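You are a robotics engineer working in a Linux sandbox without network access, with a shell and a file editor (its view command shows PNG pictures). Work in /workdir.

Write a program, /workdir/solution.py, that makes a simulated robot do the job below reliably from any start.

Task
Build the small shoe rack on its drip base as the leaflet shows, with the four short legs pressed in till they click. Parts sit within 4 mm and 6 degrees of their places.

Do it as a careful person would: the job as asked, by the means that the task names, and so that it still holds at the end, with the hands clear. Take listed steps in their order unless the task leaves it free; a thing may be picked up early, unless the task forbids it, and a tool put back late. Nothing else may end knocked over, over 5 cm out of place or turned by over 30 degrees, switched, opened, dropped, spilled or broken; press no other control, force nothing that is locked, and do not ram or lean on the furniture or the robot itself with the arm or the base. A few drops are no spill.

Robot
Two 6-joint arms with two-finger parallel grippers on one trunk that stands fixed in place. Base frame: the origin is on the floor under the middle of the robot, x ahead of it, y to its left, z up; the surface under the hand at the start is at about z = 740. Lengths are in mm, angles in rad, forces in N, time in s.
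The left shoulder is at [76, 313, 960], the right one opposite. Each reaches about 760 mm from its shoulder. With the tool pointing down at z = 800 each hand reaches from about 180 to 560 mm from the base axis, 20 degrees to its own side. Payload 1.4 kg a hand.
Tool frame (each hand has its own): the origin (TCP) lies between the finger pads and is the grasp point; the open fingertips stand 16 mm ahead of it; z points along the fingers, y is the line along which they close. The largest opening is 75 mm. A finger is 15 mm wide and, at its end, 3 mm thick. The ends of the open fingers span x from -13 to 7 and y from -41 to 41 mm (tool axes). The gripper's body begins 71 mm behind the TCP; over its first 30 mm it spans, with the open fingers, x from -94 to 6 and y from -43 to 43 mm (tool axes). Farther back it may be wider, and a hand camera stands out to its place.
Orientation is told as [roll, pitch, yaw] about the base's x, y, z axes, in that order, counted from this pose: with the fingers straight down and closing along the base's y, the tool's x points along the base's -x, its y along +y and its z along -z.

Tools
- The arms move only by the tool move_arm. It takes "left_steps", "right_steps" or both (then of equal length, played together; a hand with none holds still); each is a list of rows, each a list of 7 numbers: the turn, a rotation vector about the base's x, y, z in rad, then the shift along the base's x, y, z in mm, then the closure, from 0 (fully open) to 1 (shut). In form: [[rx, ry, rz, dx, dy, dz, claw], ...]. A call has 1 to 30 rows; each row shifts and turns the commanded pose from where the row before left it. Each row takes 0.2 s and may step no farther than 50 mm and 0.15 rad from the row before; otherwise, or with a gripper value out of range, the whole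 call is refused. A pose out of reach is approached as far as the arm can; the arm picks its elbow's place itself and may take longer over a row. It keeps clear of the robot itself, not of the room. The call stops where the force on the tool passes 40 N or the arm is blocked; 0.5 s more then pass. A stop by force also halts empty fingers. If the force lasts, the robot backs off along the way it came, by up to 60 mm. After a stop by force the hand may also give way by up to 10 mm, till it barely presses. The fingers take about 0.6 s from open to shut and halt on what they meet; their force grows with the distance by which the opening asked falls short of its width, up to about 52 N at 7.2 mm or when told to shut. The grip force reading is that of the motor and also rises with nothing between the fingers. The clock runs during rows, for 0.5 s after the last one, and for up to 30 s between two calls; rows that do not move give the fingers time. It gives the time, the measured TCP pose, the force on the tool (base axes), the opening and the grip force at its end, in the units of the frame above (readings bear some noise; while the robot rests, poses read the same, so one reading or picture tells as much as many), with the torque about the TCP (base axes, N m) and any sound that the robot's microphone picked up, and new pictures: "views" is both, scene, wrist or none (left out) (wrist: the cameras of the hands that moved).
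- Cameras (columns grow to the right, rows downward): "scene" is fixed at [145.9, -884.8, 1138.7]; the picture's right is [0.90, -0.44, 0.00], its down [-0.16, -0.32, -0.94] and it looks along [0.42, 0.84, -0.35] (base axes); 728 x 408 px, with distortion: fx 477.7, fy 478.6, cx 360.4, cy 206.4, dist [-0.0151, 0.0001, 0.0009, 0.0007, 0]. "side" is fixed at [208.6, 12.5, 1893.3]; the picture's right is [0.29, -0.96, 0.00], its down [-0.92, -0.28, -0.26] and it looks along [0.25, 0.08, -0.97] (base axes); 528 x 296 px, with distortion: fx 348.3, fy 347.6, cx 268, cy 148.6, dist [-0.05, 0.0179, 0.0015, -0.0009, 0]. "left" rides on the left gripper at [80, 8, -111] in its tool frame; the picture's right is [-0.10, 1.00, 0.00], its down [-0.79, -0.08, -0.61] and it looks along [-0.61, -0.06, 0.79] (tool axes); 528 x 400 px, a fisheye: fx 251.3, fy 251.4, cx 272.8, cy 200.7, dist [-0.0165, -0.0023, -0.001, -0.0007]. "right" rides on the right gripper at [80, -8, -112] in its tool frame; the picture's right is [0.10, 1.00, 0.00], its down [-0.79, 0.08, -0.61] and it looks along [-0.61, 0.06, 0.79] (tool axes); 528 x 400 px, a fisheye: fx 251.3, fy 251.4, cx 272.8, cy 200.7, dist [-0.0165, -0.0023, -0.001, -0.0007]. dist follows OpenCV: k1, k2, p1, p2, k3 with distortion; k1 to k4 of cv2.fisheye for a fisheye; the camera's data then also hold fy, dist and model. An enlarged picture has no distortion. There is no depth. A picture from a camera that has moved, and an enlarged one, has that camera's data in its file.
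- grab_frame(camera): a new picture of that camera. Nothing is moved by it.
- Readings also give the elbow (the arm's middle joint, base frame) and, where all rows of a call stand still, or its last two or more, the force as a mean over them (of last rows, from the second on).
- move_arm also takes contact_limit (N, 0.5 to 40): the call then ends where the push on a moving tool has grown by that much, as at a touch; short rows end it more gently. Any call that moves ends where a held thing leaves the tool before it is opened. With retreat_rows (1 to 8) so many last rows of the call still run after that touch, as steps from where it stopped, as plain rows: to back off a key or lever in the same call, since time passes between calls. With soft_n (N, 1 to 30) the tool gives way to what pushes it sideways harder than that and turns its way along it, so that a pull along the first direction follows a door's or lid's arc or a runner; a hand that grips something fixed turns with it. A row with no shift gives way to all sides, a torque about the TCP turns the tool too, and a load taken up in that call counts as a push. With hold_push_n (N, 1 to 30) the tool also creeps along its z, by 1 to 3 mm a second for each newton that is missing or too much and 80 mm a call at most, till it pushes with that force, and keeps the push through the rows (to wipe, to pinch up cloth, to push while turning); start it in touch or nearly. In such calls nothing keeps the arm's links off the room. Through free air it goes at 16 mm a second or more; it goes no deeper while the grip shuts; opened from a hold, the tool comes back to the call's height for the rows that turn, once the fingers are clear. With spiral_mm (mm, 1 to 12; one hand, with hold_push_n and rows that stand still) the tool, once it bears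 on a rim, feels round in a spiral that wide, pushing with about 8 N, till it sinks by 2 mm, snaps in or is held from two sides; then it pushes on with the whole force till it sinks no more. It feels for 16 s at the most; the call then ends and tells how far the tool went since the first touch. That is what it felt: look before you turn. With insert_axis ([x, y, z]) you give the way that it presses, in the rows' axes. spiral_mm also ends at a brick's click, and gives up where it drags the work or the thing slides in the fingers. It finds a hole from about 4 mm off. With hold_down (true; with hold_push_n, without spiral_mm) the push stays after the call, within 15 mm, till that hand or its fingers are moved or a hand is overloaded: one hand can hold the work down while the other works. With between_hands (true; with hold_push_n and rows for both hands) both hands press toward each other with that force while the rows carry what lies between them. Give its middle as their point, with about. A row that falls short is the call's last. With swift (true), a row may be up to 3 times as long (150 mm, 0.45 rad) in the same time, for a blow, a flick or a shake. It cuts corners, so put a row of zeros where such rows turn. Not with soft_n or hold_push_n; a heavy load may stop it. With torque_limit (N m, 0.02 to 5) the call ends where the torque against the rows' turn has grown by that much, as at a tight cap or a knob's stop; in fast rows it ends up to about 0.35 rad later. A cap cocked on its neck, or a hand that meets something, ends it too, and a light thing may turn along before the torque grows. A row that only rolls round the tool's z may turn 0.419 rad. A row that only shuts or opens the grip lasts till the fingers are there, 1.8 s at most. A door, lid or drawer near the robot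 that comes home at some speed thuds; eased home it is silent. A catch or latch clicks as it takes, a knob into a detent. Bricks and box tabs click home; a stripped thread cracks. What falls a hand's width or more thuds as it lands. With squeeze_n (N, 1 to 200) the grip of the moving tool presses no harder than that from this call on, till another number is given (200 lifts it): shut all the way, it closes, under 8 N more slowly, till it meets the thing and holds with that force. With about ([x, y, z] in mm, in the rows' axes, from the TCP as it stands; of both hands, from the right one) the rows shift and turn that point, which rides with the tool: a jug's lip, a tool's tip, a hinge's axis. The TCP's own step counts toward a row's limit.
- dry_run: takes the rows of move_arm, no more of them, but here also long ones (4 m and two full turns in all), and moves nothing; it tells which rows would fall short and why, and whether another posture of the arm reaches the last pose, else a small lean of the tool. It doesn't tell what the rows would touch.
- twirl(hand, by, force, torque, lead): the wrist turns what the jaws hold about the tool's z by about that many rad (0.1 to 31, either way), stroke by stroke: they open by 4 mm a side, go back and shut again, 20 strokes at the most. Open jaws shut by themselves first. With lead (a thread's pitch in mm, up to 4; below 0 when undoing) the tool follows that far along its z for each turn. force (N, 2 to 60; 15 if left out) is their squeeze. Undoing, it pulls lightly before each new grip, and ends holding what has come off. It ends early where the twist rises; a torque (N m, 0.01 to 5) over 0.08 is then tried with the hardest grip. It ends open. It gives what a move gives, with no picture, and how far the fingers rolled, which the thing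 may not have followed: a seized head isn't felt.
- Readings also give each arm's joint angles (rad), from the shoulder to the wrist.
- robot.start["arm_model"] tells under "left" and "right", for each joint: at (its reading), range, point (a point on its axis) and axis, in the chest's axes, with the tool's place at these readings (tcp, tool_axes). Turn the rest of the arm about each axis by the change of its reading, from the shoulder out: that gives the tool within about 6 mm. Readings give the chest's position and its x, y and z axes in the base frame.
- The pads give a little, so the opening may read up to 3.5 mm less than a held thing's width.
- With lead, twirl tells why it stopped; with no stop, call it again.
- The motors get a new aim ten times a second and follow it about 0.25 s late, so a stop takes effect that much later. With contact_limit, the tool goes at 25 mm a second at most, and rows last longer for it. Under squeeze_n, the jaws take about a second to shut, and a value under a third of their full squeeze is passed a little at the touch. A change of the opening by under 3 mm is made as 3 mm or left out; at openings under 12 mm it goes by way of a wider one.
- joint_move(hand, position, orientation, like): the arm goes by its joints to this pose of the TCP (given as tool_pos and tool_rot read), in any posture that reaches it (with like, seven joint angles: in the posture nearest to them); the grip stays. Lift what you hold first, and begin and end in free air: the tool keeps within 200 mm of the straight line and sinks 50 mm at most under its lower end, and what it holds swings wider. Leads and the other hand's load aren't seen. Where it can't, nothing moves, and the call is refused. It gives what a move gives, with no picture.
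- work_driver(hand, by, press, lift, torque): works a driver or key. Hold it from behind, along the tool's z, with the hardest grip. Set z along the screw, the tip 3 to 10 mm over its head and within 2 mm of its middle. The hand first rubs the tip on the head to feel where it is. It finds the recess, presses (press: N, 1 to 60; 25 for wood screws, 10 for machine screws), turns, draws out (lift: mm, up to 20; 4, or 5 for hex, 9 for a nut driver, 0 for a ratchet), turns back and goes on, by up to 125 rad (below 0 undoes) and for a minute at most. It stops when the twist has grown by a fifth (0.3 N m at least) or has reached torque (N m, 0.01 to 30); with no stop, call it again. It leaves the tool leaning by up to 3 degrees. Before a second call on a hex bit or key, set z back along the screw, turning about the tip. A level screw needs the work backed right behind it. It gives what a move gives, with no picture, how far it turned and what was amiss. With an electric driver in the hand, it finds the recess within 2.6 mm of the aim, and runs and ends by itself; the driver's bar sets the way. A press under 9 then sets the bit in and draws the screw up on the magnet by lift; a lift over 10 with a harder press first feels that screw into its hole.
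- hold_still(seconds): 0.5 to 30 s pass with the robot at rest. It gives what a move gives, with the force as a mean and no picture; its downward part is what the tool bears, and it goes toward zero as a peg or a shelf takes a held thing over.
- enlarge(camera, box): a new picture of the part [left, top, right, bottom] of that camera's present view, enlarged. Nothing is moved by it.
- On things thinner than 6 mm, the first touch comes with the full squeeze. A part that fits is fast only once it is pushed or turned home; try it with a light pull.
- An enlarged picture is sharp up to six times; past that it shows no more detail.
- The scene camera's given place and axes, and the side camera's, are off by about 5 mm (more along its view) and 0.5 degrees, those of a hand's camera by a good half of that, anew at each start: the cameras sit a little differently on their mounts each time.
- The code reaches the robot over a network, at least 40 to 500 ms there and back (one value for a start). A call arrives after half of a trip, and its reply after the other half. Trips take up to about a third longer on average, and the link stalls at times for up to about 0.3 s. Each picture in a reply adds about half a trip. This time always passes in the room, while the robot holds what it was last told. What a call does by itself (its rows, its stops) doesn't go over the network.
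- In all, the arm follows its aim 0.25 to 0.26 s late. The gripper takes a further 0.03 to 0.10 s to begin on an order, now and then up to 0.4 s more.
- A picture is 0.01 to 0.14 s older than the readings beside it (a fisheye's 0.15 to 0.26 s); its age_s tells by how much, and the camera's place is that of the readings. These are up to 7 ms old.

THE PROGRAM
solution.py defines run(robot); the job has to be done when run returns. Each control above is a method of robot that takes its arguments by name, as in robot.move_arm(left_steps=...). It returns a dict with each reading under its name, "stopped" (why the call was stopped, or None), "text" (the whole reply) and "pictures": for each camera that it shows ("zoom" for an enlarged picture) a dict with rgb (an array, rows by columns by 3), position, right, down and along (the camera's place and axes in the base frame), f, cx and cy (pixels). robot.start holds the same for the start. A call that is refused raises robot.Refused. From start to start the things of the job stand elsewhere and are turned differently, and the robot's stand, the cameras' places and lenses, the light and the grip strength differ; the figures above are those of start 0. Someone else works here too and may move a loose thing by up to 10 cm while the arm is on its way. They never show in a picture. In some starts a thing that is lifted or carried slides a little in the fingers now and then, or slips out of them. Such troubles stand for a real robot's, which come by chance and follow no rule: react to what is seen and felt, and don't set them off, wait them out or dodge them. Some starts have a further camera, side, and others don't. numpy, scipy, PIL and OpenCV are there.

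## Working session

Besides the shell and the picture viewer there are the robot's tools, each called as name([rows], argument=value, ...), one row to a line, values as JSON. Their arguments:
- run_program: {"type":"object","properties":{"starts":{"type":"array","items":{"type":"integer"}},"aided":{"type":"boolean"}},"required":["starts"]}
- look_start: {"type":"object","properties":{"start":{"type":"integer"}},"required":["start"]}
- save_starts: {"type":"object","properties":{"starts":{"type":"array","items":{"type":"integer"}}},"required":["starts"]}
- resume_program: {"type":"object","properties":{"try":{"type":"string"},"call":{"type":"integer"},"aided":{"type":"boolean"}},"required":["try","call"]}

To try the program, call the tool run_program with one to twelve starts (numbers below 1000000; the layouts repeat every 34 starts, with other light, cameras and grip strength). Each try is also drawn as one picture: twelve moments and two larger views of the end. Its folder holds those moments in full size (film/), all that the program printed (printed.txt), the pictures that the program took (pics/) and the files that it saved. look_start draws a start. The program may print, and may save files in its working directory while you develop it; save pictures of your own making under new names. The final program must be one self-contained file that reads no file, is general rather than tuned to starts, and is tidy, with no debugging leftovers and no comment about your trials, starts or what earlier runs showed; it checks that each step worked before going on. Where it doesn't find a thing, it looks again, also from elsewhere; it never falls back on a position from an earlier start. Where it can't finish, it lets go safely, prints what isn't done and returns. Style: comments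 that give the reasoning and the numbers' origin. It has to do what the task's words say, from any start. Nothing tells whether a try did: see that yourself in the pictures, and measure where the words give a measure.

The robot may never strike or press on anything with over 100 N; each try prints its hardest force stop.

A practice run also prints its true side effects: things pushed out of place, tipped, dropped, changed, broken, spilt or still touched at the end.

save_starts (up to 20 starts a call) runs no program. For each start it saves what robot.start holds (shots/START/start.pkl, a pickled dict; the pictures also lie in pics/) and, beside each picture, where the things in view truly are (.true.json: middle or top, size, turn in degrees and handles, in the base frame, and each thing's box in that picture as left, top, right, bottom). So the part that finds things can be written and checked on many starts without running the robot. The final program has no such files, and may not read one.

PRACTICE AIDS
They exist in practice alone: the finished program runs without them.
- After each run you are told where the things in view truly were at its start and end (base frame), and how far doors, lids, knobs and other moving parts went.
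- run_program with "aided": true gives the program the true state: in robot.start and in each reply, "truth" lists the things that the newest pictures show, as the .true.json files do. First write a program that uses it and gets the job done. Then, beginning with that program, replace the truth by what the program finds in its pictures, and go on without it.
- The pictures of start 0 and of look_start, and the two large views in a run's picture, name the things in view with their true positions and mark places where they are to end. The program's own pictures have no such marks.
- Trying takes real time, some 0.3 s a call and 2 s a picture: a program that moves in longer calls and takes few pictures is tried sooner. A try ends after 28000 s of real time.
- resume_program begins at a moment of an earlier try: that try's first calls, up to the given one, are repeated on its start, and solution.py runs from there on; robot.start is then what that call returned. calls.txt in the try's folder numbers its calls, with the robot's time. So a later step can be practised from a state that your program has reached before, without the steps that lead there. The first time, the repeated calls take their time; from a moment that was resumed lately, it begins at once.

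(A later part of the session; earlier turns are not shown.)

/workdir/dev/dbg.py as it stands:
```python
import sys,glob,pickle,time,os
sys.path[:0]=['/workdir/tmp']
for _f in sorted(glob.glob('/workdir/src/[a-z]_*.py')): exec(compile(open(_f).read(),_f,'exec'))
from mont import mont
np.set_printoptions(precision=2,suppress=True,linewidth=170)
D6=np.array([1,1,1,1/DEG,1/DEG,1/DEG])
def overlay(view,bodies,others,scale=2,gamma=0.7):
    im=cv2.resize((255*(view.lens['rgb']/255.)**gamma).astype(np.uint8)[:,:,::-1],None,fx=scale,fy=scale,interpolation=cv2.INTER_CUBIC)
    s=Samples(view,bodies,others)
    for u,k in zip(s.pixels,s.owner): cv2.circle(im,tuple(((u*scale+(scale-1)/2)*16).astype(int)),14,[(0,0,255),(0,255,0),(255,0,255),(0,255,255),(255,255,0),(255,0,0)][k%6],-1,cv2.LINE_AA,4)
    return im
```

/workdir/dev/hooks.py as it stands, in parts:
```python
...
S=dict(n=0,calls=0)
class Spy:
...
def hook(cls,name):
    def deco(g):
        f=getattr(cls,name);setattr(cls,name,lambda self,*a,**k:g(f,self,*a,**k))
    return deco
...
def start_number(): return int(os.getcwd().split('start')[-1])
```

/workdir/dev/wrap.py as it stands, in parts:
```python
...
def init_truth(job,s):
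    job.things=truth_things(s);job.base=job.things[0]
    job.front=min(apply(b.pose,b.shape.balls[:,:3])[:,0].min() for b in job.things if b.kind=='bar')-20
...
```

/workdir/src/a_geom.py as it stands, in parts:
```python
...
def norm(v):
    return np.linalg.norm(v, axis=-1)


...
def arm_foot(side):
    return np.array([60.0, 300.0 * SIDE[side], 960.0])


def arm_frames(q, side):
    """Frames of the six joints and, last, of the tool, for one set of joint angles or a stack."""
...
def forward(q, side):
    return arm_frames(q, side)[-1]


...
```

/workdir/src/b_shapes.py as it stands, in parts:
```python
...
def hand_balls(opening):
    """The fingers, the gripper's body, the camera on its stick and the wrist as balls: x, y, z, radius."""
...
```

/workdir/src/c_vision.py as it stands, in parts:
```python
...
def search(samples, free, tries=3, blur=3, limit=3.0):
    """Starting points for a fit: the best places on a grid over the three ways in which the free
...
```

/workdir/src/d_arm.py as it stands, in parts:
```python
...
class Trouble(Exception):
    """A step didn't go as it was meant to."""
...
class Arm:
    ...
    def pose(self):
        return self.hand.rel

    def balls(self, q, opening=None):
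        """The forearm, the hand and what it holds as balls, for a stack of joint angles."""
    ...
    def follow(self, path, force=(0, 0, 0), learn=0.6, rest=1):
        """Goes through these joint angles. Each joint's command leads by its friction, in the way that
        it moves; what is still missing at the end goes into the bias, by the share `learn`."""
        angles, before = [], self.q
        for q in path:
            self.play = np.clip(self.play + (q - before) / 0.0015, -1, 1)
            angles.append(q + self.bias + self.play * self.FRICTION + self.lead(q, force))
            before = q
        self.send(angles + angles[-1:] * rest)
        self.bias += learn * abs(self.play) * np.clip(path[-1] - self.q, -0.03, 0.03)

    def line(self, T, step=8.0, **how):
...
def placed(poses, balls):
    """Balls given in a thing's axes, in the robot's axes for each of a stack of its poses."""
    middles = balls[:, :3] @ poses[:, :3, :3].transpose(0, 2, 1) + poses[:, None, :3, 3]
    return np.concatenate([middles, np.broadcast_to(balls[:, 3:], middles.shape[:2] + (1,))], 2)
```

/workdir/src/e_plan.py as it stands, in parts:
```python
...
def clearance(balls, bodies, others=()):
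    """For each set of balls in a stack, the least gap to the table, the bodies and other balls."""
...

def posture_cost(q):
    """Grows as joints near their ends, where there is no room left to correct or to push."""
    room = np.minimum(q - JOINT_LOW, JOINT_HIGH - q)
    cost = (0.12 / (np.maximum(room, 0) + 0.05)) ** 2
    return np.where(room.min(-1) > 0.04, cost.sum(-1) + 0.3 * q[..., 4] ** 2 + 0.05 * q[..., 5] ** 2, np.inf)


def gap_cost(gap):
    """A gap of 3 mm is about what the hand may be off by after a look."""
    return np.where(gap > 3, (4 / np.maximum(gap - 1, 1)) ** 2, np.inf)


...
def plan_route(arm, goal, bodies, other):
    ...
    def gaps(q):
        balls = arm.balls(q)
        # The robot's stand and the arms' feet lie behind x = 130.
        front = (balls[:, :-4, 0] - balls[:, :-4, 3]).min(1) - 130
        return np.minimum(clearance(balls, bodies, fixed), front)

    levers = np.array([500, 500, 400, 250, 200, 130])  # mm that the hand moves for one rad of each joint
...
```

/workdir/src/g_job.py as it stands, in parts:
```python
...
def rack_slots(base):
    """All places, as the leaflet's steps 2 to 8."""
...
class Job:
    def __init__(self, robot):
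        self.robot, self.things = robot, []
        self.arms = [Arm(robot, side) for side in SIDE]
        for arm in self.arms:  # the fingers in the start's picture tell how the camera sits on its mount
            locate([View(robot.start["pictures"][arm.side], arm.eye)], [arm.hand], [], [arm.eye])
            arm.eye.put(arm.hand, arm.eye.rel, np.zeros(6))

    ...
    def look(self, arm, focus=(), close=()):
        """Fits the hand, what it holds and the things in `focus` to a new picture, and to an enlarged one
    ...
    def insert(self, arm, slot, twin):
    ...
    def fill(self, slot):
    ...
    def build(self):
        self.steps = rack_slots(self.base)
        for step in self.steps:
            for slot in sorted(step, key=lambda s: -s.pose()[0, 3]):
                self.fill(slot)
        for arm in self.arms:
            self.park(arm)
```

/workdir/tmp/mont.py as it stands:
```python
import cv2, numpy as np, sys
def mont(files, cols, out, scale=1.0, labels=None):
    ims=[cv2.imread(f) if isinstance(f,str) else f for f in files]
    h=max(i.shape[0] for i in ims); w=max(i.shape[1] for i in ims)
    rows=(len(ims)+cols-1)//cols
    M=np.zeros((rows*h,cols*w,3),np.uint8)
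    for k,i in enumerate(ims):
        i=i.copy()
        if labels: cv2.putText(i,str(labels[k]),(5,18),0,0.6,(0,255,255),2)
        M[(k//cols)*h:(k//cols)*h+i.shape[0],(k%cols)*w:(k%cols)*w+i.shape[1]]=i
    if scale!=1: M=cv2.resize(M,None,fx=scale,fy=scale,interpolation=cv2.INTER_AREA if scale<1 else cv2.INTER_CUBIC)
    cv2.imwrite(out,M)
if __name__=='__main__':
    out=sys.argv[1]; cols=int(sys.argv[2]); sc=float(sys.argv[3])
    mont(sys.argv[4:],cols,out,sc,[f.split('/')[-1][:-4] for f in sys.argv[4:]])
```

run_program(starts=[8,3], aided=true)

```text
start 8: the program ran to its end; ended at 171 s after 701 calls; force stops 0; side effects: none; picture: runs/014_start8/film.png
truly, at the start (base frame, mm): drip base middle [437.0, 27.0, 754.0], turned 90.0 degrees; long post middle [547.0, 464.0, 811.0], turned -90.0 degrees; long post middle [547.0, 417.0, 811.0], turned -90.0 degrees; long post middle [547.0, 370.0, 811.0], turned -90.0 degrees; long post middle [547.0, 324.0, 811.0], turned -90.0 degrees; side bar middle [278.0, 167.0, 762.0], turned 159.0 degrees; side bar middle [225.0, -42.0, 762.0], turned 178.0 degrees; shelf rod middle [387.0, -206.0, 763.0], turned -10.0 degrees; shelf rod middle [381.0, -244.0, 763.0], turned -10.0 degrees; shelf rod middle [374.0, -281.0, 763.0], turned -10.0 degrees; side bar middle [459.0, 250.0, 762.0], turned -91.0 degrees; side bar middle [289.0, -25.0, 762.0], turned -4.0 degrees; shelf rod middle [367.0, -319.0, 763.0], turned -10.0 degrees; shelf rod middle [361.0, -356.0, 763.0], turned -10.0 degrees; shelf rod middle [354.0, -393.0, 763.0], turned -10.0 degrees; hoop handle middle [422.0, 394.0, 784.0], turned 0.0 degrees
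truly, at the end (base frame, mm): drip base middle [437.0, 27.0, 754.0], turned 90.0 degrees; long post middle [547.0, 464.0, 811.0], turned -90.0 degrees; long post middle [547.0, 417.0, 811.0], turned -90.0 degrees; long post middle [547.0, 370.0, 811.0], turned -90.0 degrees; long post middle [547.0, 324.0, 811.0], turned -90.0 degrees; side bar middle [278.0, 167.0, 762.0], turned 159.0 degrees; side bar middle [225.0, -42.0, 762.0], turned 178.0 degrees; shelf rod middle [387.0, -206.0, 763.0], turned -10.0 degrees; shelf rod middle [381.0, -244.0, 763.0], turned -10.0 degrees; shelf rod middle [374.0, -281.0, 763.0], turned -10.0 degrees; side bar middle [459.0, 250.0, 762.0], turned -91.0 degrees; side bar middle [289.0, -25.0, 762.0], turned -4.0 degrees; shelf rod middle [367.0, -319.0, 763.0], turned -10.0 degrees; shelf rod middle [361.0, -356.0, 763.0], turned -10.0 degrees; shelf rod middle [354.0, -393.0, 763.0], turned -10.0 degrees; hoop handle middle [422.0, 394.0, 784.0], turned 0.0 degrees

start 3: the program ran to its end; ended at 89 s after 701 calls; force stops 0; side effects: none; picture: runs/014_start3/film.png
truly, at the start (base frame, mm): drip base middle [700.0, -23.0, 754.0], turned -81.0 degrees; long post middle [647.0, 401.0, 811.0], turned -76.0 degrees; long post middle [658.0, 356.0, 811.0], turned -76.0 degrees; long post middle [669.0, 311.0, 811.0], turned -76.0 degrees; long post middle [680.0, 265.0, 811.0], turned -76.0 degrees; side bar middle [454.0, 72.0, 762.0], turned 0.0 degrees; side bar middle [438.0, -122.0, 762.0], turned -180.0 degrees; shelf rod middle [525.0, -308.0, 763.0], turned -2.0 degrees; shelf rod middle [524.0, -346.0, 763.0], turned -2.0 degrees; shelf rod middle [523.0, -384.0, 763.0], turned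 -2.0 degrees; side bar middle [517.0, 43.0, 762.0], turned 175.0 degrees; side bar middle [500.0, -168.0, 762.0], turned 162.0 degrees; shelf rod middle [522.0, -422.0, 763.0], turned -2.0 degrees; shelf rod middle [521.0, -460.0, 763.0], turned -2.0 degrees; shelf rod middle [520.0, -498.0, 763.0], turned -2.0 degrees; hoop handle middle [542.0, 303.0, 784.0], turned 14.0 degrees
truly, at the end (base frame, mm): drip base middle [700.0, -23.0, 754.0], turned -81.0 degrees; long post middle [647.0, 401.0, 811.0], turned -76.0 degrees; long post middle [658.0, 356.0, 811.0], turned -76.0 degrees; long post middle [669.0, 311.0, 811.0], turned -76.0 degrees; long post middle [680.0, 265.0, 811.0], turned -76.0 degrees; side bar middle [454.0, 72.0, 762.0], turned 0.0 degrees; side bar middle [438.0, -122.0, 762.0], turned -180.0 degrees; shelf rod middle [525.0, -308.0, 763.0], turned -2.0 degrees; shelf rod middle [524.0, -346.0, 763.0], turned -2.0 degrees; shelf rod middle [523.0, -384.0, 763.0], turned -2.0 degrees; side bar middle [517.0, 43.0, 762.0], turned 175.0 degrees; side bar middle [500.0, -168.0, 762.0], turned 162.0 degrees; shelf rod middle [522.0, -422.0, 763.0], turned -2.0 degrees; shelf rod middle [521.0, -460.0, 763.0], turned -2.0 degrees; shelf rod middle [520.0, -498.0, 763.0], turned -2.0 degrees; hoop handle middle [542.0, 303.0, 784.0], turned 14.0 degrees
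```

```bash
cd /workdir/dev && cat > t13.py <<'EOF'
from dbg import *
import re,collections
import matplotlib
EOF
python3 -c "import matplotlib" 2>&1; cat > t13.py <<'EOF'
from dbg import *
import re,collections
D=pickle.load(open('../runs/014_start8/dry.pkl','rb'))+pickle.load(open('../runs/014_start3/dry.pkl','rb'))
why=[re.search(r'row \d: ([^;]*)',t).group(1) if 'short' in t else 'ok' for q,t in D]
print(collections.Counter(why))
Q=np.array([q for q,t in D]);bad=np.array([w!='ok' for w in why])
T=forward(Q,'left');B=placed(T,hand_balls(26))
# features
lowfront=np.array([ (b[:,0]-b[:,3])[b[:,2]-b[:,3]<920].min(initial=500) for b in B])
foot=np.array([(np.hypot(b[:,0]-60,b[:,1]-300)-b[:,3]).min() for b in B])
W=np.array([F[:3,3] for F in arm_frames(Q,'left')[4]]);W4=np.array([F[:3,3] for F in arm_frames(Q,'left')[3]])
im=np.full((900,1800,3),255,np.uint8)
for k in range(len(Q)):
    c=(0,0,255) if bad[k] else (0,160,0)
    cv2.circle(im,(int(lowfront[k]*2),int(900-foot[k]*2.5)),2,c,-1)
    cv2.circle(im,(900+int((np.hypot(W[k,0]-60,W[k,1]-300))*2),int(900-(W[k,2]-800)*2)),2,c,-1)
for x in range(0,450,50): cv2.putText(im,str(x),(x*2,895),0,.5,(0,0,0));cv2.putText(im,str(x),(0,int(900-x*2.5)),0,.5,(0,0,0));cv2.putText(im,str(x),(900+x*2,895),0,.5,(0,0,0));cv2.putText(im,str(x+800),(900,int(900-x*2)),0,.5,(0,0,0))
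cv2.imwrite('../tmp/a.png',im)
EOF
python3 t13.py
```

```text
Traceback (most recent call last):
  File "<string>", line 1, in <module>
    import matplotlib
ModuleNotFoundError: No module named 'matplotlib'
Counter({'ok': 1178, "the arm would meet the robot's body": 222})
```

View /workdir/tmp/a.png

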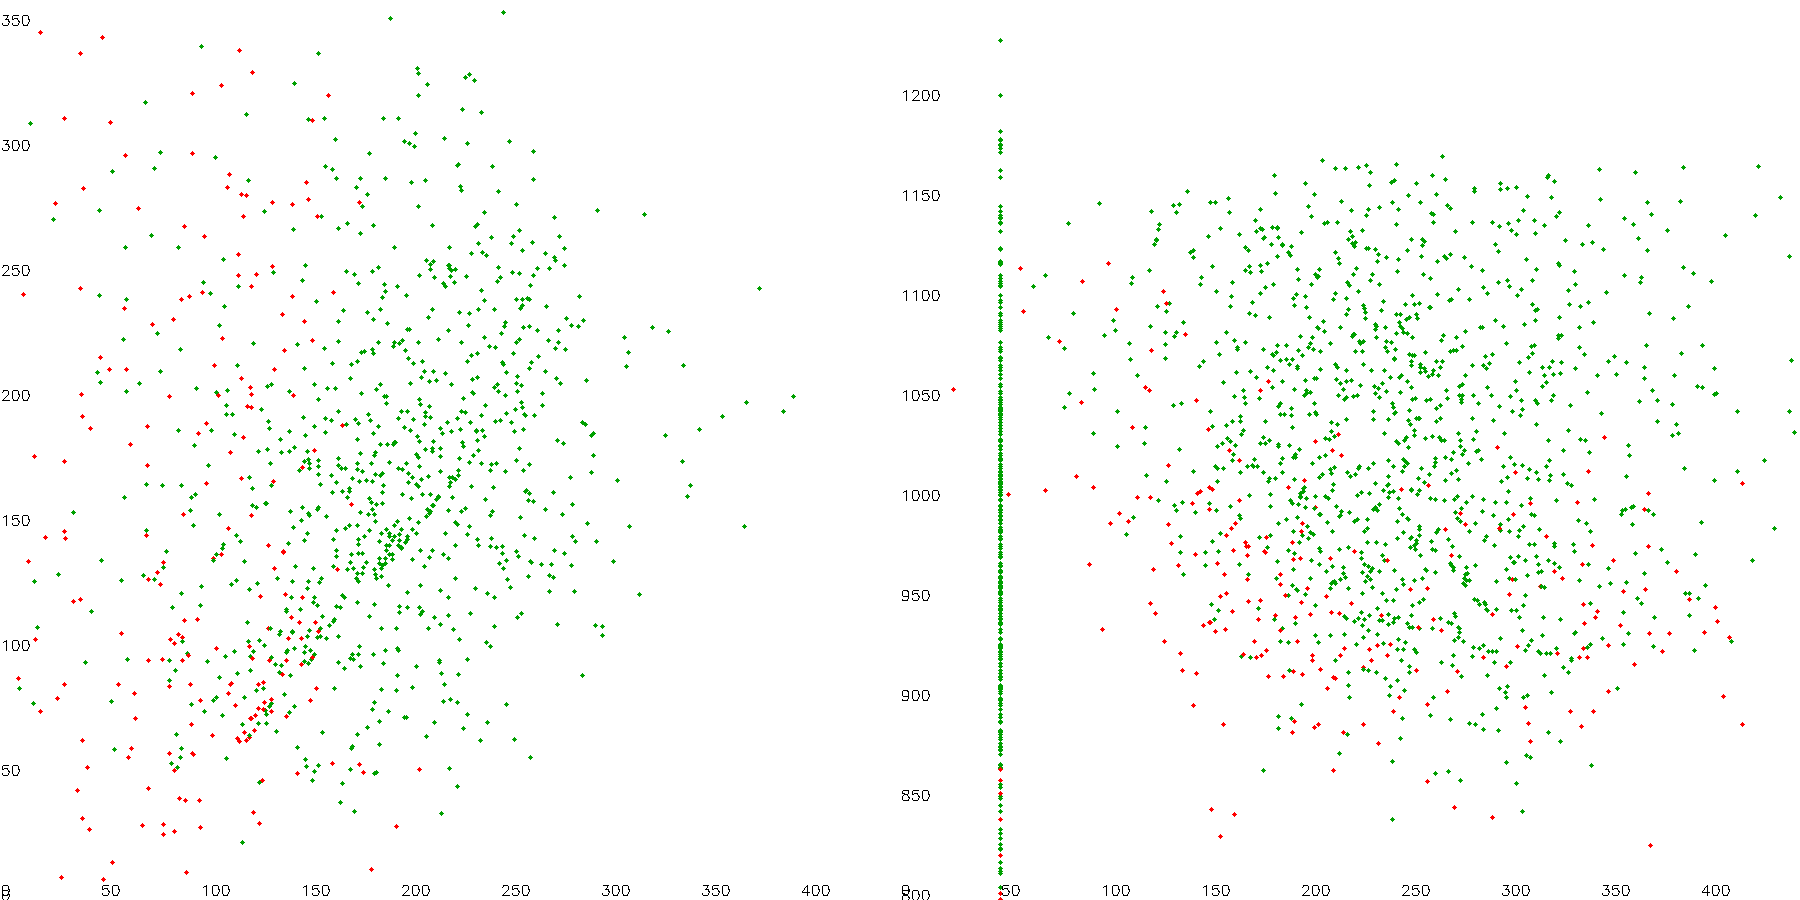

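```bash
cd /workdir/dev && cat > t13.py <<'EOF'
from dbg import *
import re,collections
from scipy.optimize import minimize
D=pickle.load(open('../runs/014_start8/dry.pkl','rb'))+pickle.load(open('../runs/014_start3/dry.pkl','rb'))
Q=np.array([q for q,t in D]);bad=np.array(['short' in t for q,t in D])
T=forward(Q,'left');HB=hand_balls(26);B=placed(T,HB)
def gaps(p):
    X,Z,Y,r,Z1,rc,rw=p[:7]
    R=B[...,3].copy();R[:,-4:-2]+=rc;R[:,-1]+=rw;R[:,-2]+=p[7]
    d=np.stack([B[...,0]-X,abs(B[...,1])-Y,B[...,2]-Z],-1)
    box=norm(np.maximum(d,0))+np.minimum(d.max(-1),0)-R
    d=np.stack([np.hypot(B[...,0]-60,B[...,1]-300)-r,B[...,2]-Z1],-1)
    foot=norm(np.maximum(d,0))+np.minimum(d.max(-1),0)-R
    return box,foot
def loss(p):
    a,b=gaps(p);g=np.minimum(a.min(1),b.min(1))
    return np.logaddexp(0,np.where(bad,g,-g)/3).sum()
r=minimize(loss,[150,890,400,70,1000,0,0,0],method='Powell',options=dict(maxfev=2500,xtol=.5));print(r.x,r.fun)
a,b=gaps(r.x);g=np.minimum(a.min(1),b.min(1))
for k in np.flatnonzero((bad&(g>2))|(~bad&(g<-2))): print(k,bad[k],f'{a[k].min():.0f} {a[k].argmin()} {b[k].min():.0f} {b[k].argmin()}',Q[k],T[k,:3,3].round(),D[k][1][28:130])
print(len(HB))
EOF
OMP_NUM_THREADS=1 python3 t13.py
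```

```text
[ 174.76  860.94  438.6    64.94 1013.18  -11.51  -43.26  -12.24] 86.73349209387467
42 False -6 56 -1 64 [-0.62  0.03  2.65  0.38  0.12  0.16] [202. 214. 788.] 
48 True 4 64 33 64 [-0.27 -0.36  2.93 -0.25 -0.58  0.23] [257. 143. 860.] row 3 (row 3: the arm would meet the robot's body; short by 4.0 mm and 0.0 rad; no clear posture reach
85 False -3 11 87 58 [-1.27 -0.27  2.56  0.65  0.57  1.34] [175. 113. 865.] 
94 False -4 64 47 64 [ 0.61  0.76  2.94 -1.45 -0.96  0.63] [325. 301. 791.] 
130 True 14 64 27 63 [ 1.33 -0.73  2.91  0.11 -0.83 -0.35] [217. 468. 905.] row 3 (row 3: the arm would meet the robot's body; short by 6.0 mm and 0.017 rad; no clear posture rea
153 False 33 2 -3 64 [-0.63 -0.36  2.42  0.86  0.04  0.05] [208. 198. 900.] 
191 False -4 56 239 64 [-1.1   0.57  1.95  0.5  -0.02  0.99] [186. -37. 777.] 
277 True 6 34 136 63 [-1.    0.54  1.85  1.02  0.   -0.  ] [201.  82. 829.] row 3 (row 3: the arm would meet the robot's body; short by 9.0 mm and 0.035 rad; no clear posture rea
388 True 3 0 90 66 [-0.93 -0.25  2.95 -0.53 -0.65 -1.47] [188.  19. 883.] row 3 (row 3: the arm would meet the robot's body; short by 10.0 mm and 0.07 rad; no clear posture rea
390 False -4 50 250 63 [-1.26  0.64  2.23 -0.61  0.47 -0.9 ] [297. -91. 800.] 
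408 False -8 56 44 63 [-1.04  0.12  2.52  0.33  0.52  0.03] [240. 153. 814.] 
435 True 5 2 79 63 [-0.85  0.28  2.16  0.94 -0.02 -0.31] [200. 157. 842.] row 3 (row 3: the arm would meet the robot's body; short by 10.0 mm and 0.035 rad; no clear posture re
457 False -5 0 251 64 [-1.13  0.87  1.09  1.36 -0.22  0.13] [188. -67. 869.] 
533 False 77 3 -8 63 [ 0.41 -0.52  2.42  0.9  -0.2  -0.23] [235. 351. 927.] 
536 True 4 64 22 63 [ 1.46 -0.07  2.68  0.26 -0.85 -0.36] [195. 475. 842.] row 3 (row 3: the arm would meet the robot's body; short by 23.0 mm and 0.052 rad; no clear posture re
557 False -10 63 48 63 [-0.65  0.08  2.83 -0.37  0.2  -0.22] [288. 180. 781.] 
661 True 3 40 26 66 [-0.58 -0.76  2.96  0.4  -0.07 -1.12] [227. 225. 839.] row 3 (row 3: the arm would meet the robot's body; short by 11.0 mm and 0.035 rad; no clear posture re
759 True 3 58 172 66 [-1.31  0.24  2.71 -0.93  0.5   1.42] [204. -78. 876.] row 3 (row 3: the arm would meet the robot's body; short by 13.0 mm and 0.105 rad; no clear posture re
992 False -2 0 42 50 [ 0.55 -0.19  2.47  1.03  0.14 -1.91] [170. 443. 872.] 
1049 False -2 63 74 64 [-1.42  0.11  2.41  1.06  1.21  1.56] [223. 155. 902.] 
1052 True 3 47 51 58 [ 0.5  -0.16  2.7   0.51  0.03  1.  ] [219. 351. 810.] row 3 (row 3: the arm would meet the robot's body; short by 14.0 mm and 0.035 rad; no clear posture re
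1123 True 5 2 93 53 [ 0.56 -0.02  2.37  0.94  0.05 -1.52] [198. 449. 860.] row 3 (row 3: the arm would meet the robot's body; short by 5.0 mm and 0.035 rad; no clear posture rea
1159 True 42 29 4 64 [ 0.8  -0.8   2.78  0.63 -0.42  0.49] [230. 351. 893.] row 3 (row 3: the arm would meet the robot's body; short by 27.0 mm and 0.052 rad; no clear posture re
1223 False -7 2 86 64 [-0.77  0.15  2.4   0.63 -0.1   0.67] [176. 129. 816.] 
1229 True 17 64 214 52 [-1.    0.64  1.95  0.74  0.63  1.96] [293.  57. 762.] row 3 (row 3: the arm would meet the robot's body; short by 57.0 mm and 0.332 rad; another posture of 
1319 True 4 41 11 64 [ 0.75 -0.43  2.83  0.26 -0.09  0.39] [225. 411. 831.] row 3 (row 3: the arm would meet the robot's body; short by 11.0 mm and 0.017 rad; no clear posture re
1399 True 3 29 31 64 [ 0.58 -0.13  2.53  0.75  0.01  0.56] [201. 366. 841.] row 3 (row 3: the arm would meet the robot's body; short by 10.0 mm and 0.017 rad; no clear posture re
67
```

```bash
cd /workdir && python3 - <<'EOF'
import re
p='src/e_plan.py';s=open(p).read()
s=s.replace('''def posture_cost(q):
    """Grows as joints near their ends, where there is no room left to correct or to push."""
    room = np.minimum(q - JOINT_LOW, JOINT_HIGH - q)
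    cost = (0.12 / (np.maximum(room, 0) + 0.05)) ** 2
    return np.where(room.min(-1) > 0.04, cost.sum(-1) + 0.3 * q[..., 4] ** 2 + 0.05 * q[..., 5] ** 2, np.inf)
''','''def stand_gap(q):
    """The hand's gap to the room that the robot keeps it out of: its stand and the arm's foot.

    The sizes are those at which dry_run reports the robot's body; they hold to about 8 mm.
    """
    hand = np.array([[87, 0, -120, 10], [-3, -12, 8, 9], [-3, 12, 8, 9], [-44, 0, -166, 25]]
                    + [[x, y, -76, 21] for x in (-78, -10) for y in (-30, 30)], float)
    x, y, z, radius = np.moveaxis(placed(forward(q, "left"), hand), 2, 0)
    foot = arm_foot("left")
    blocks = np.array([[x - 175, z - 861], [np.hypot(x - foot[0], y - foot[1]) - 65, z - 1040]])
    gaps = np.hypot(*np.maximum(blocks, 0).swapaxes(0, 1)) + np.minimum(blocks.max(1), 0)
    return (gaps.min(0) - radius).min(1)


def posture_cost(q):
    """Grows as joints near their ends and the hand nears the stand: no room is left there to correct."""
    room = np.minimum(q - JOINT_LOW, JOINT_HIGH - q)
    good, cost = room.min(-1) > 0.04, np.full(q.shape[:-1], np.inf)
    q, room = q[good], room[good]
    cost[good] = (((0.12 / (room + 0.05)) ** 2).sum(1) + 0.3 * q[:, 4] ** 2 + 0.05 * q[:, 5] ** 2
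                  + gap_cost(stand_gap(q) / 2.5))
    return cost
''')
s=s.replace('''        balls = arm.balls(q)
        # The robot's stand and the arms' feet lie behind x = 130.
        front = (balls[:, :-4, 0] - balls[:, :-4, 3]).min(1) - 130
        return np.minimum(clearance(balls, bodies, fixed), front)
''','''        balls = arm.balls(q)
        load = balls[:, len(hand_balls(0)):-4]  # the robot's body doesn't reach past x = 150
        return np.minimum(np.minimum(clearance(balls, bodies, fixed), stand_gap(q) - 6),
                          (load[..., 0] - load[..., 3]).min(1, initial=np.inf) - 150)
''')
open(p,'w').write(s)
p='src/d_arm.py';s=open(p).read()
s=s.replace('''        self.bias += learn * abs(self.play) * np.clip(path[-1] - self.q, -0.03, 0.03)
''','''        if learn and norm(way(forward(path[-1], self.side), forward(self.q, self.side))[:3]) > 25:
            self.restart()
            raise Trouble(f"the {self.side} arm fell short")
        self.bias += learn * abs(self.play) * np.clip(path[-1] - self.q, -0.03, 0.03)
''')
open(p,'w').write(s)
EOF
grep -n "restart" src/*.py; sed -n 1,40p runs/012_start8/calls.txt | cut -c1-200
```

```text
src/d_arm.py:149:            self.restart()
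1 0.2 s grab_frame
2 0.9 s grab_frame
3 5.5 s move_arm
4 7.5 s move_arm
5 12.2 s move_arm
6 12.5 s grab_frame
7 14.9 s move_arm
8 16.6 s move_arm
9 19.0 s move_arm
10 26.0 s move_arm
11 27.5 s move_arm
12 27.8 s grab_frame
13 29.4 s move_arm
14 29.6 s grab_frame
15 30.1 s enlarge
16 33.6 s move_arm
17 37.0 s move_arm
18 40.3 s move_arm
19 43.0 s move_arm
20 45.2 s move_arm
21 48.5 s move_arm
22 50.1 s move_arm
23 51.6 s move_arm
24 53.0 s move_arm
25 53.2 s grab_frame
26 53.7 s enlarge
27 55.2 s move_arm
28 57.0 s move_arm
29 59.3 s move_arm
30 59.5 s grab_frame
31 66.7 s move_arm
32 66.9 s grab_frame
33 69.4 s move_arm
34 71.2 s move_arm
35 73.5 s move_arm
36 79.4 s move_arm
37 79.7 s grab_frame
38 81.3 s move_arm
39 84.6 s move_arm
40 84.9 s grab_frame
```

```bash
cd /workdir && sed -i 's/            self.restart()/            self.relax()/' src/d_arm.py && cat >> dev/hooks.py <<'EOF'
def checkpoint(job):
    os.makedirs('ck',exist_ok=True)
    r=job.robot;keep=[(a,a.reply) for a in job.arms];v=job.__dict__.pop('views',None)
    job.robot=None
    for a in job.arms: a.robot=None;a.reply={k:x for k,x in a.reply.items() if k!='pictures'}
    pickle.dump((job,S),open(f"ck/{S['calls']:04d}_{S['t']:.1f}.pkl",'wb'))
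    job.robot=r;job.views=v
    for a,rep in keep: a.robot=r;a.reply=rep
    print(f"CHECKPOINT call {S['calls']} t {S['t']} cpu {time.process_time():.0f}",flush=True)
def restore(robot):
    t=robot.start['time']
    if not t: return None
    f=sorted(glob.glob(f'/workdir/runs/*_start{start_number()}/ck/*_{t:.1f}.pkl'))[-1];print('RESTORE',f)
    job,s=pickle.load(open(f,'rb'));S.update(s);job.robot=Spy(robot)
    for a in job.arms: a.robot=job.robot
    for b in job.things:
        if b.kind in SHAPES: b.shape=SHAPES[b.kind]
    return job
@hook(Job,'fill')
def _(f,self,*a,**k):
    checkpoint(self);f(self,*a,**k)
EOF
python3 - <<'EOF'
p='/workdir/src/g_job.py';s=open(p).read()
s=s.replace('''        self.steps = rack_slots(self.base)
        for step in self.steps:
            for slot in sorted(step, key=lambda s: -s.pose()[0, 3]):
                self.fill(slot)
''','''        self.steps = self.steps or rack_slots(self.base)
        for step in self.steps:
            for slot in sorted(step, key=lambda s: -s.pose()[0, 3]):
                if slot.part is None:
                    self.fill(slot)
''').replace("self.robot, self.things = robot, []","self.robot, self.things, self.steps = robot, [], []")
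open(p,'w').write(s)
EOF
cat > solution.py <<'EOF'
import sys;sys.path.insert(0,'/workdir/dev')
from hooks import *
def run(robot):
    job=restore(robot)
    if job is None:
        job=Job(Spy(robot));init_truth(job,start_number())
        for arm in job.arms: job.look(arm)
    try: job.build()
    except Trouble as e: print('TROUBLE',e);traceback.print_exc()
    print(' '*2600)
EOF
cd dev; export OMP_NUM_THREADS=1 OPENBLAS_NUM_THREADS=1; (python3 paper.py $(seq 0 16) > ../tmp/p1.txt 2>&1 &  python3 paper.py $(seq 17 33) > ../tmp/p2.txt 2>&1; wait); cat ../tmp/p1.txt ../tmp/p2.txt
```

```text
0 lL1 lL1 lL1 lL1 bR1 bL1 rR1 rR1 rR1 pL1 pL1 pL1 pL1 bR2 bL1 rR1 rR1 rR1 hL*6 no free way for the left arm 8s sim 499 calls 190
1 lL1 lL1 lL1 lL1 bL1 bR1 rR1 rR1 rR1 pL1 pL1 pL1 pL1 bL1 bL2 rR1 rR1 rR1 hL1 hL2 ok 10s sim 555 calls 206
2 lR1 lR1 lR1 lL1 bR1 bR1 rR1 rR1 rR1 pR1 pL1 pL1 pL1 bR2 bLinf no hand can bring a bar to its place 4s sim 363 calls 138
3 lLinf no hand can bring a leg to its place 1s sim 0 calls 0
4 lR1 lL1 lR1 lL1 bR1 bL1 rR1 rR1 rR1 pL1 pL1 pL1 pL1 bR1 tR*2 bL1 rR1 rR1 rR1 hL*6 hL1 ok 9s sim 629 calls 233
5 lR1 lR1 lR1 lL1 bR1 bR1 rR1 rR1 rR1 pR1 pL1 pL1 pL1 bR1 bR2 rR1 rR1 rR1 hR1 hL1 ok 7s sim 552 calls 205
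6 lR1 lLinf no hand can bring a leg to its place 1s sim 28 calls 11
7 lL1 lL*6 lL1 lL1 bL1 bR1 rR1 rR1 rR1 pL1 pL*5 pL1 pL1 tR*2 bL1 tL*2 bR1 rR1 rR1 rR2 hL2 hL*6 ok 11s sim 681 calls 246
8 lL1 lL1 lL1 lL1 bR1 bL1 rR1 rR1 rR1 pL1 pL1 pL1 pL1 bL2 bLinf no hand can bring a bar to its place 6s sim 371 calls 144
9 lL1 lL*6 lL1 lL1 bL1 bR1 rR1 rR1 rR1 pL1 pL2 pL1 pL1 tR*1 bL1 tL*2 bR1 rR1 rR1 rR1 hL2 hL*10 ok 8s sim 658 calls 245
10 lL1 lR1 lL1 lL1 bL1 bR1 rR1 rR1 rR1 pL1 pL2 pL1 pL1 tR*2 bL1 tL*1 bR1 rR1 rR1 rR1 hL1 hL*6 ok 8s sim 638 calls 235
11 lR1 lL1 lL1 lL1 bR1 bL1 rR1 rR1 rR1 pL2 pL1 pL1 pL1 bR2 bR1 rR1 rR1 rR2 hL*6 hL1 ok 9s sim 592 calls 219
12 lL2 lL1 lL1 lL1 bR1 bL1 rR1 rR1 rR1 pL1 pL1 pL1 pL1 tL*2 bR1 bL1 rR1 rR2 rR1 hL3 hL1 ok 10s sim 595 calls 221
13 lL1 lR1 lL1 lR1 bL1 bR1 rR1 rR1 rR1 pL1 pR2 pL1 pL1 tR*2 bL1 tL*1 bR1 rR1 rR1 rR1 hL1 hR3 ok 7s sim 661 calls 237
14 lR1 lL1 lR1 lL1 bR1 bL1 rR1 rR1 rR1 pR2 pL1 pL2 pL1 tL*2 bR1 tR*2 bL1 rR1 rR2 rR2 hR2 hL2 ok 9s sim 638 calls 235
15 lR1 lL1 lL1 lL1 bR1 bL1 rR1 rR1 rR1 pR2 pL1 pL1 pL1 bR2 bR1 rR1 rR1 rR2 hR2 hL1 ok 7s sim 553 calls 205
16 lL1 lR2 lL1 lL*6 bL1 bR1 rR1 rR1 rR1 pL1 pL*5 pL1 pL1 bL1 tL*2 bR1 rR1 rR1 rR1 hL2 hL*7 ok 12s sim 678 calls 244
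17 lL1 lL2 lL1 lL1 bL1 bR1 rR1 rR1 rR1 pL1 pL2 pL1 pL1 bL1 tL*2 bR1 rR1 rR1 rR2 hL1 hL*6 ok 7s sim 577 calls 217
18 lL1 lL1 lL1 lL1 bR1 bL2 rR1 rR1 rR1 pL1 pL1 pL1 pL1 bL2 tL*7 bL2 rR1 rR2 rR2 hL2 hL1 ok 9s sim 601 calls 221
19 lR1 lL1 lL1 lL1 bR1 bL1 rR1 rR1 rR1 pL1 pL1 pL1 pL1 tL*2 bR1 bLinf no hand can bring a bar to its place 5s sim 424 calls 159
20 lR1 lL1 lR2 lL1 bR1 bL1 rR1 rR1 rR1 pL*5 pL1 pL2 pL1 bR2 bR2 rR1 rR2 rR2 hL*6 hL2 ok 8s sim 629 calls 230
21 lL1 lR1 lL1 lL1 bL1 bR1 rR1 rR1 rR1 pL1 pR3 pL1 pL1 tR*2 bL1 tL*2 bR1 rR1 rR1 rR2 hL1 hL*6 ok 7s sim 650 calls 237
22 lL1 lR1 lL1 lL1 bL1 bR1 rR1 rR1 rR1 pL1 pL*4 pL1 pL1 tR*2 bL1 tL*1 bR1 rR1 rR1 rR2 hL2 hL*7 ok 8s sim 664 calls 244
23 lL1 lL*6 lL1 lL*6 bL1 bR1 rR1 rR1 rR1 pL1 pL*5 pL1 pL2 bL1 tL*2 bR1 rR1 rR2 rR2 hL2 hL*7 ok 12s sim 686 calls 248
24 lR1 lL1 lR1 lL1 bR1 bR1 rR1 rR1 rR1 pL2 pL1 pL1 pL1 tL*2 bR1 bR1 rR1 rR1 rR2 hL*6 hL1 ok 7s sim 611 calls 224
25 lL1 lL1 lL1 lL1 bL1 bL1 rR1 rR1 rR1 pL1 pL1 pL1 pL1 bL3 bL5 rR1 rR1 rR1 hL1 hL2 ok 7s sim 540 calls 203
26 lL1 lL1 lL1 lL1 bL1 bL1 rR1 rR1 rR1 pL1 pL1 pL1 pL1 tR*1 bL1 bL2 rR1 rR1 rR1 hL1 hL3 ok 8s sim 585 calls 217
27 lR1 lL1 lR1 lL1 bR1 bR1 rR1 rR1 rR1 pR1 pL1 pL1 pL1 bR1 tR*2 bL1 rR1 rR1 rR2 hR2 hL1 ok 6s sim 584 calls 217
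28 lL1 lL1 lL1 lL1 bL1 bR1 rR1 rR1 rR1 pL1 pL1 pL1 pL1 bL1 bR1 rR1 rR1 rR2 hL1 hL3 ok 6s sim 529 calls 202
29 lL1 lL1 lL1 lL1 bL1 bL1 rR1 rR1 rR1 pL1 pL1 pL1 pL1 bL2 tL*2 bR1 rR1 rR1 rR1 hL1 hL4 ok 8s sim 572 calls 214
30 lL2 lL1 lL1 lL1 bR1 bL1 rR2 rR1 rR1 pL1 pL1 pL1 pL1 bR1 tR*1 bL1 rR2 rR2 rR2 hL2 hL1 ok 10s sim 598 calls 221
31 lLinf no hand can bring a leg to its place 1s sim 0 calls 0
32 lLinf no hand can bring a leg to its place 1s sim 0 calls 0
33 lL1 lL2 lL1 lL1 bR1 bL1 rR1 rR1 rR1 pL1 pL1 pL1 pL1 tL*2 bR1 tR*2 bL1 rR1 rR1 rR1 hL2 hL1 ok 12s sim 631 calls 231
```

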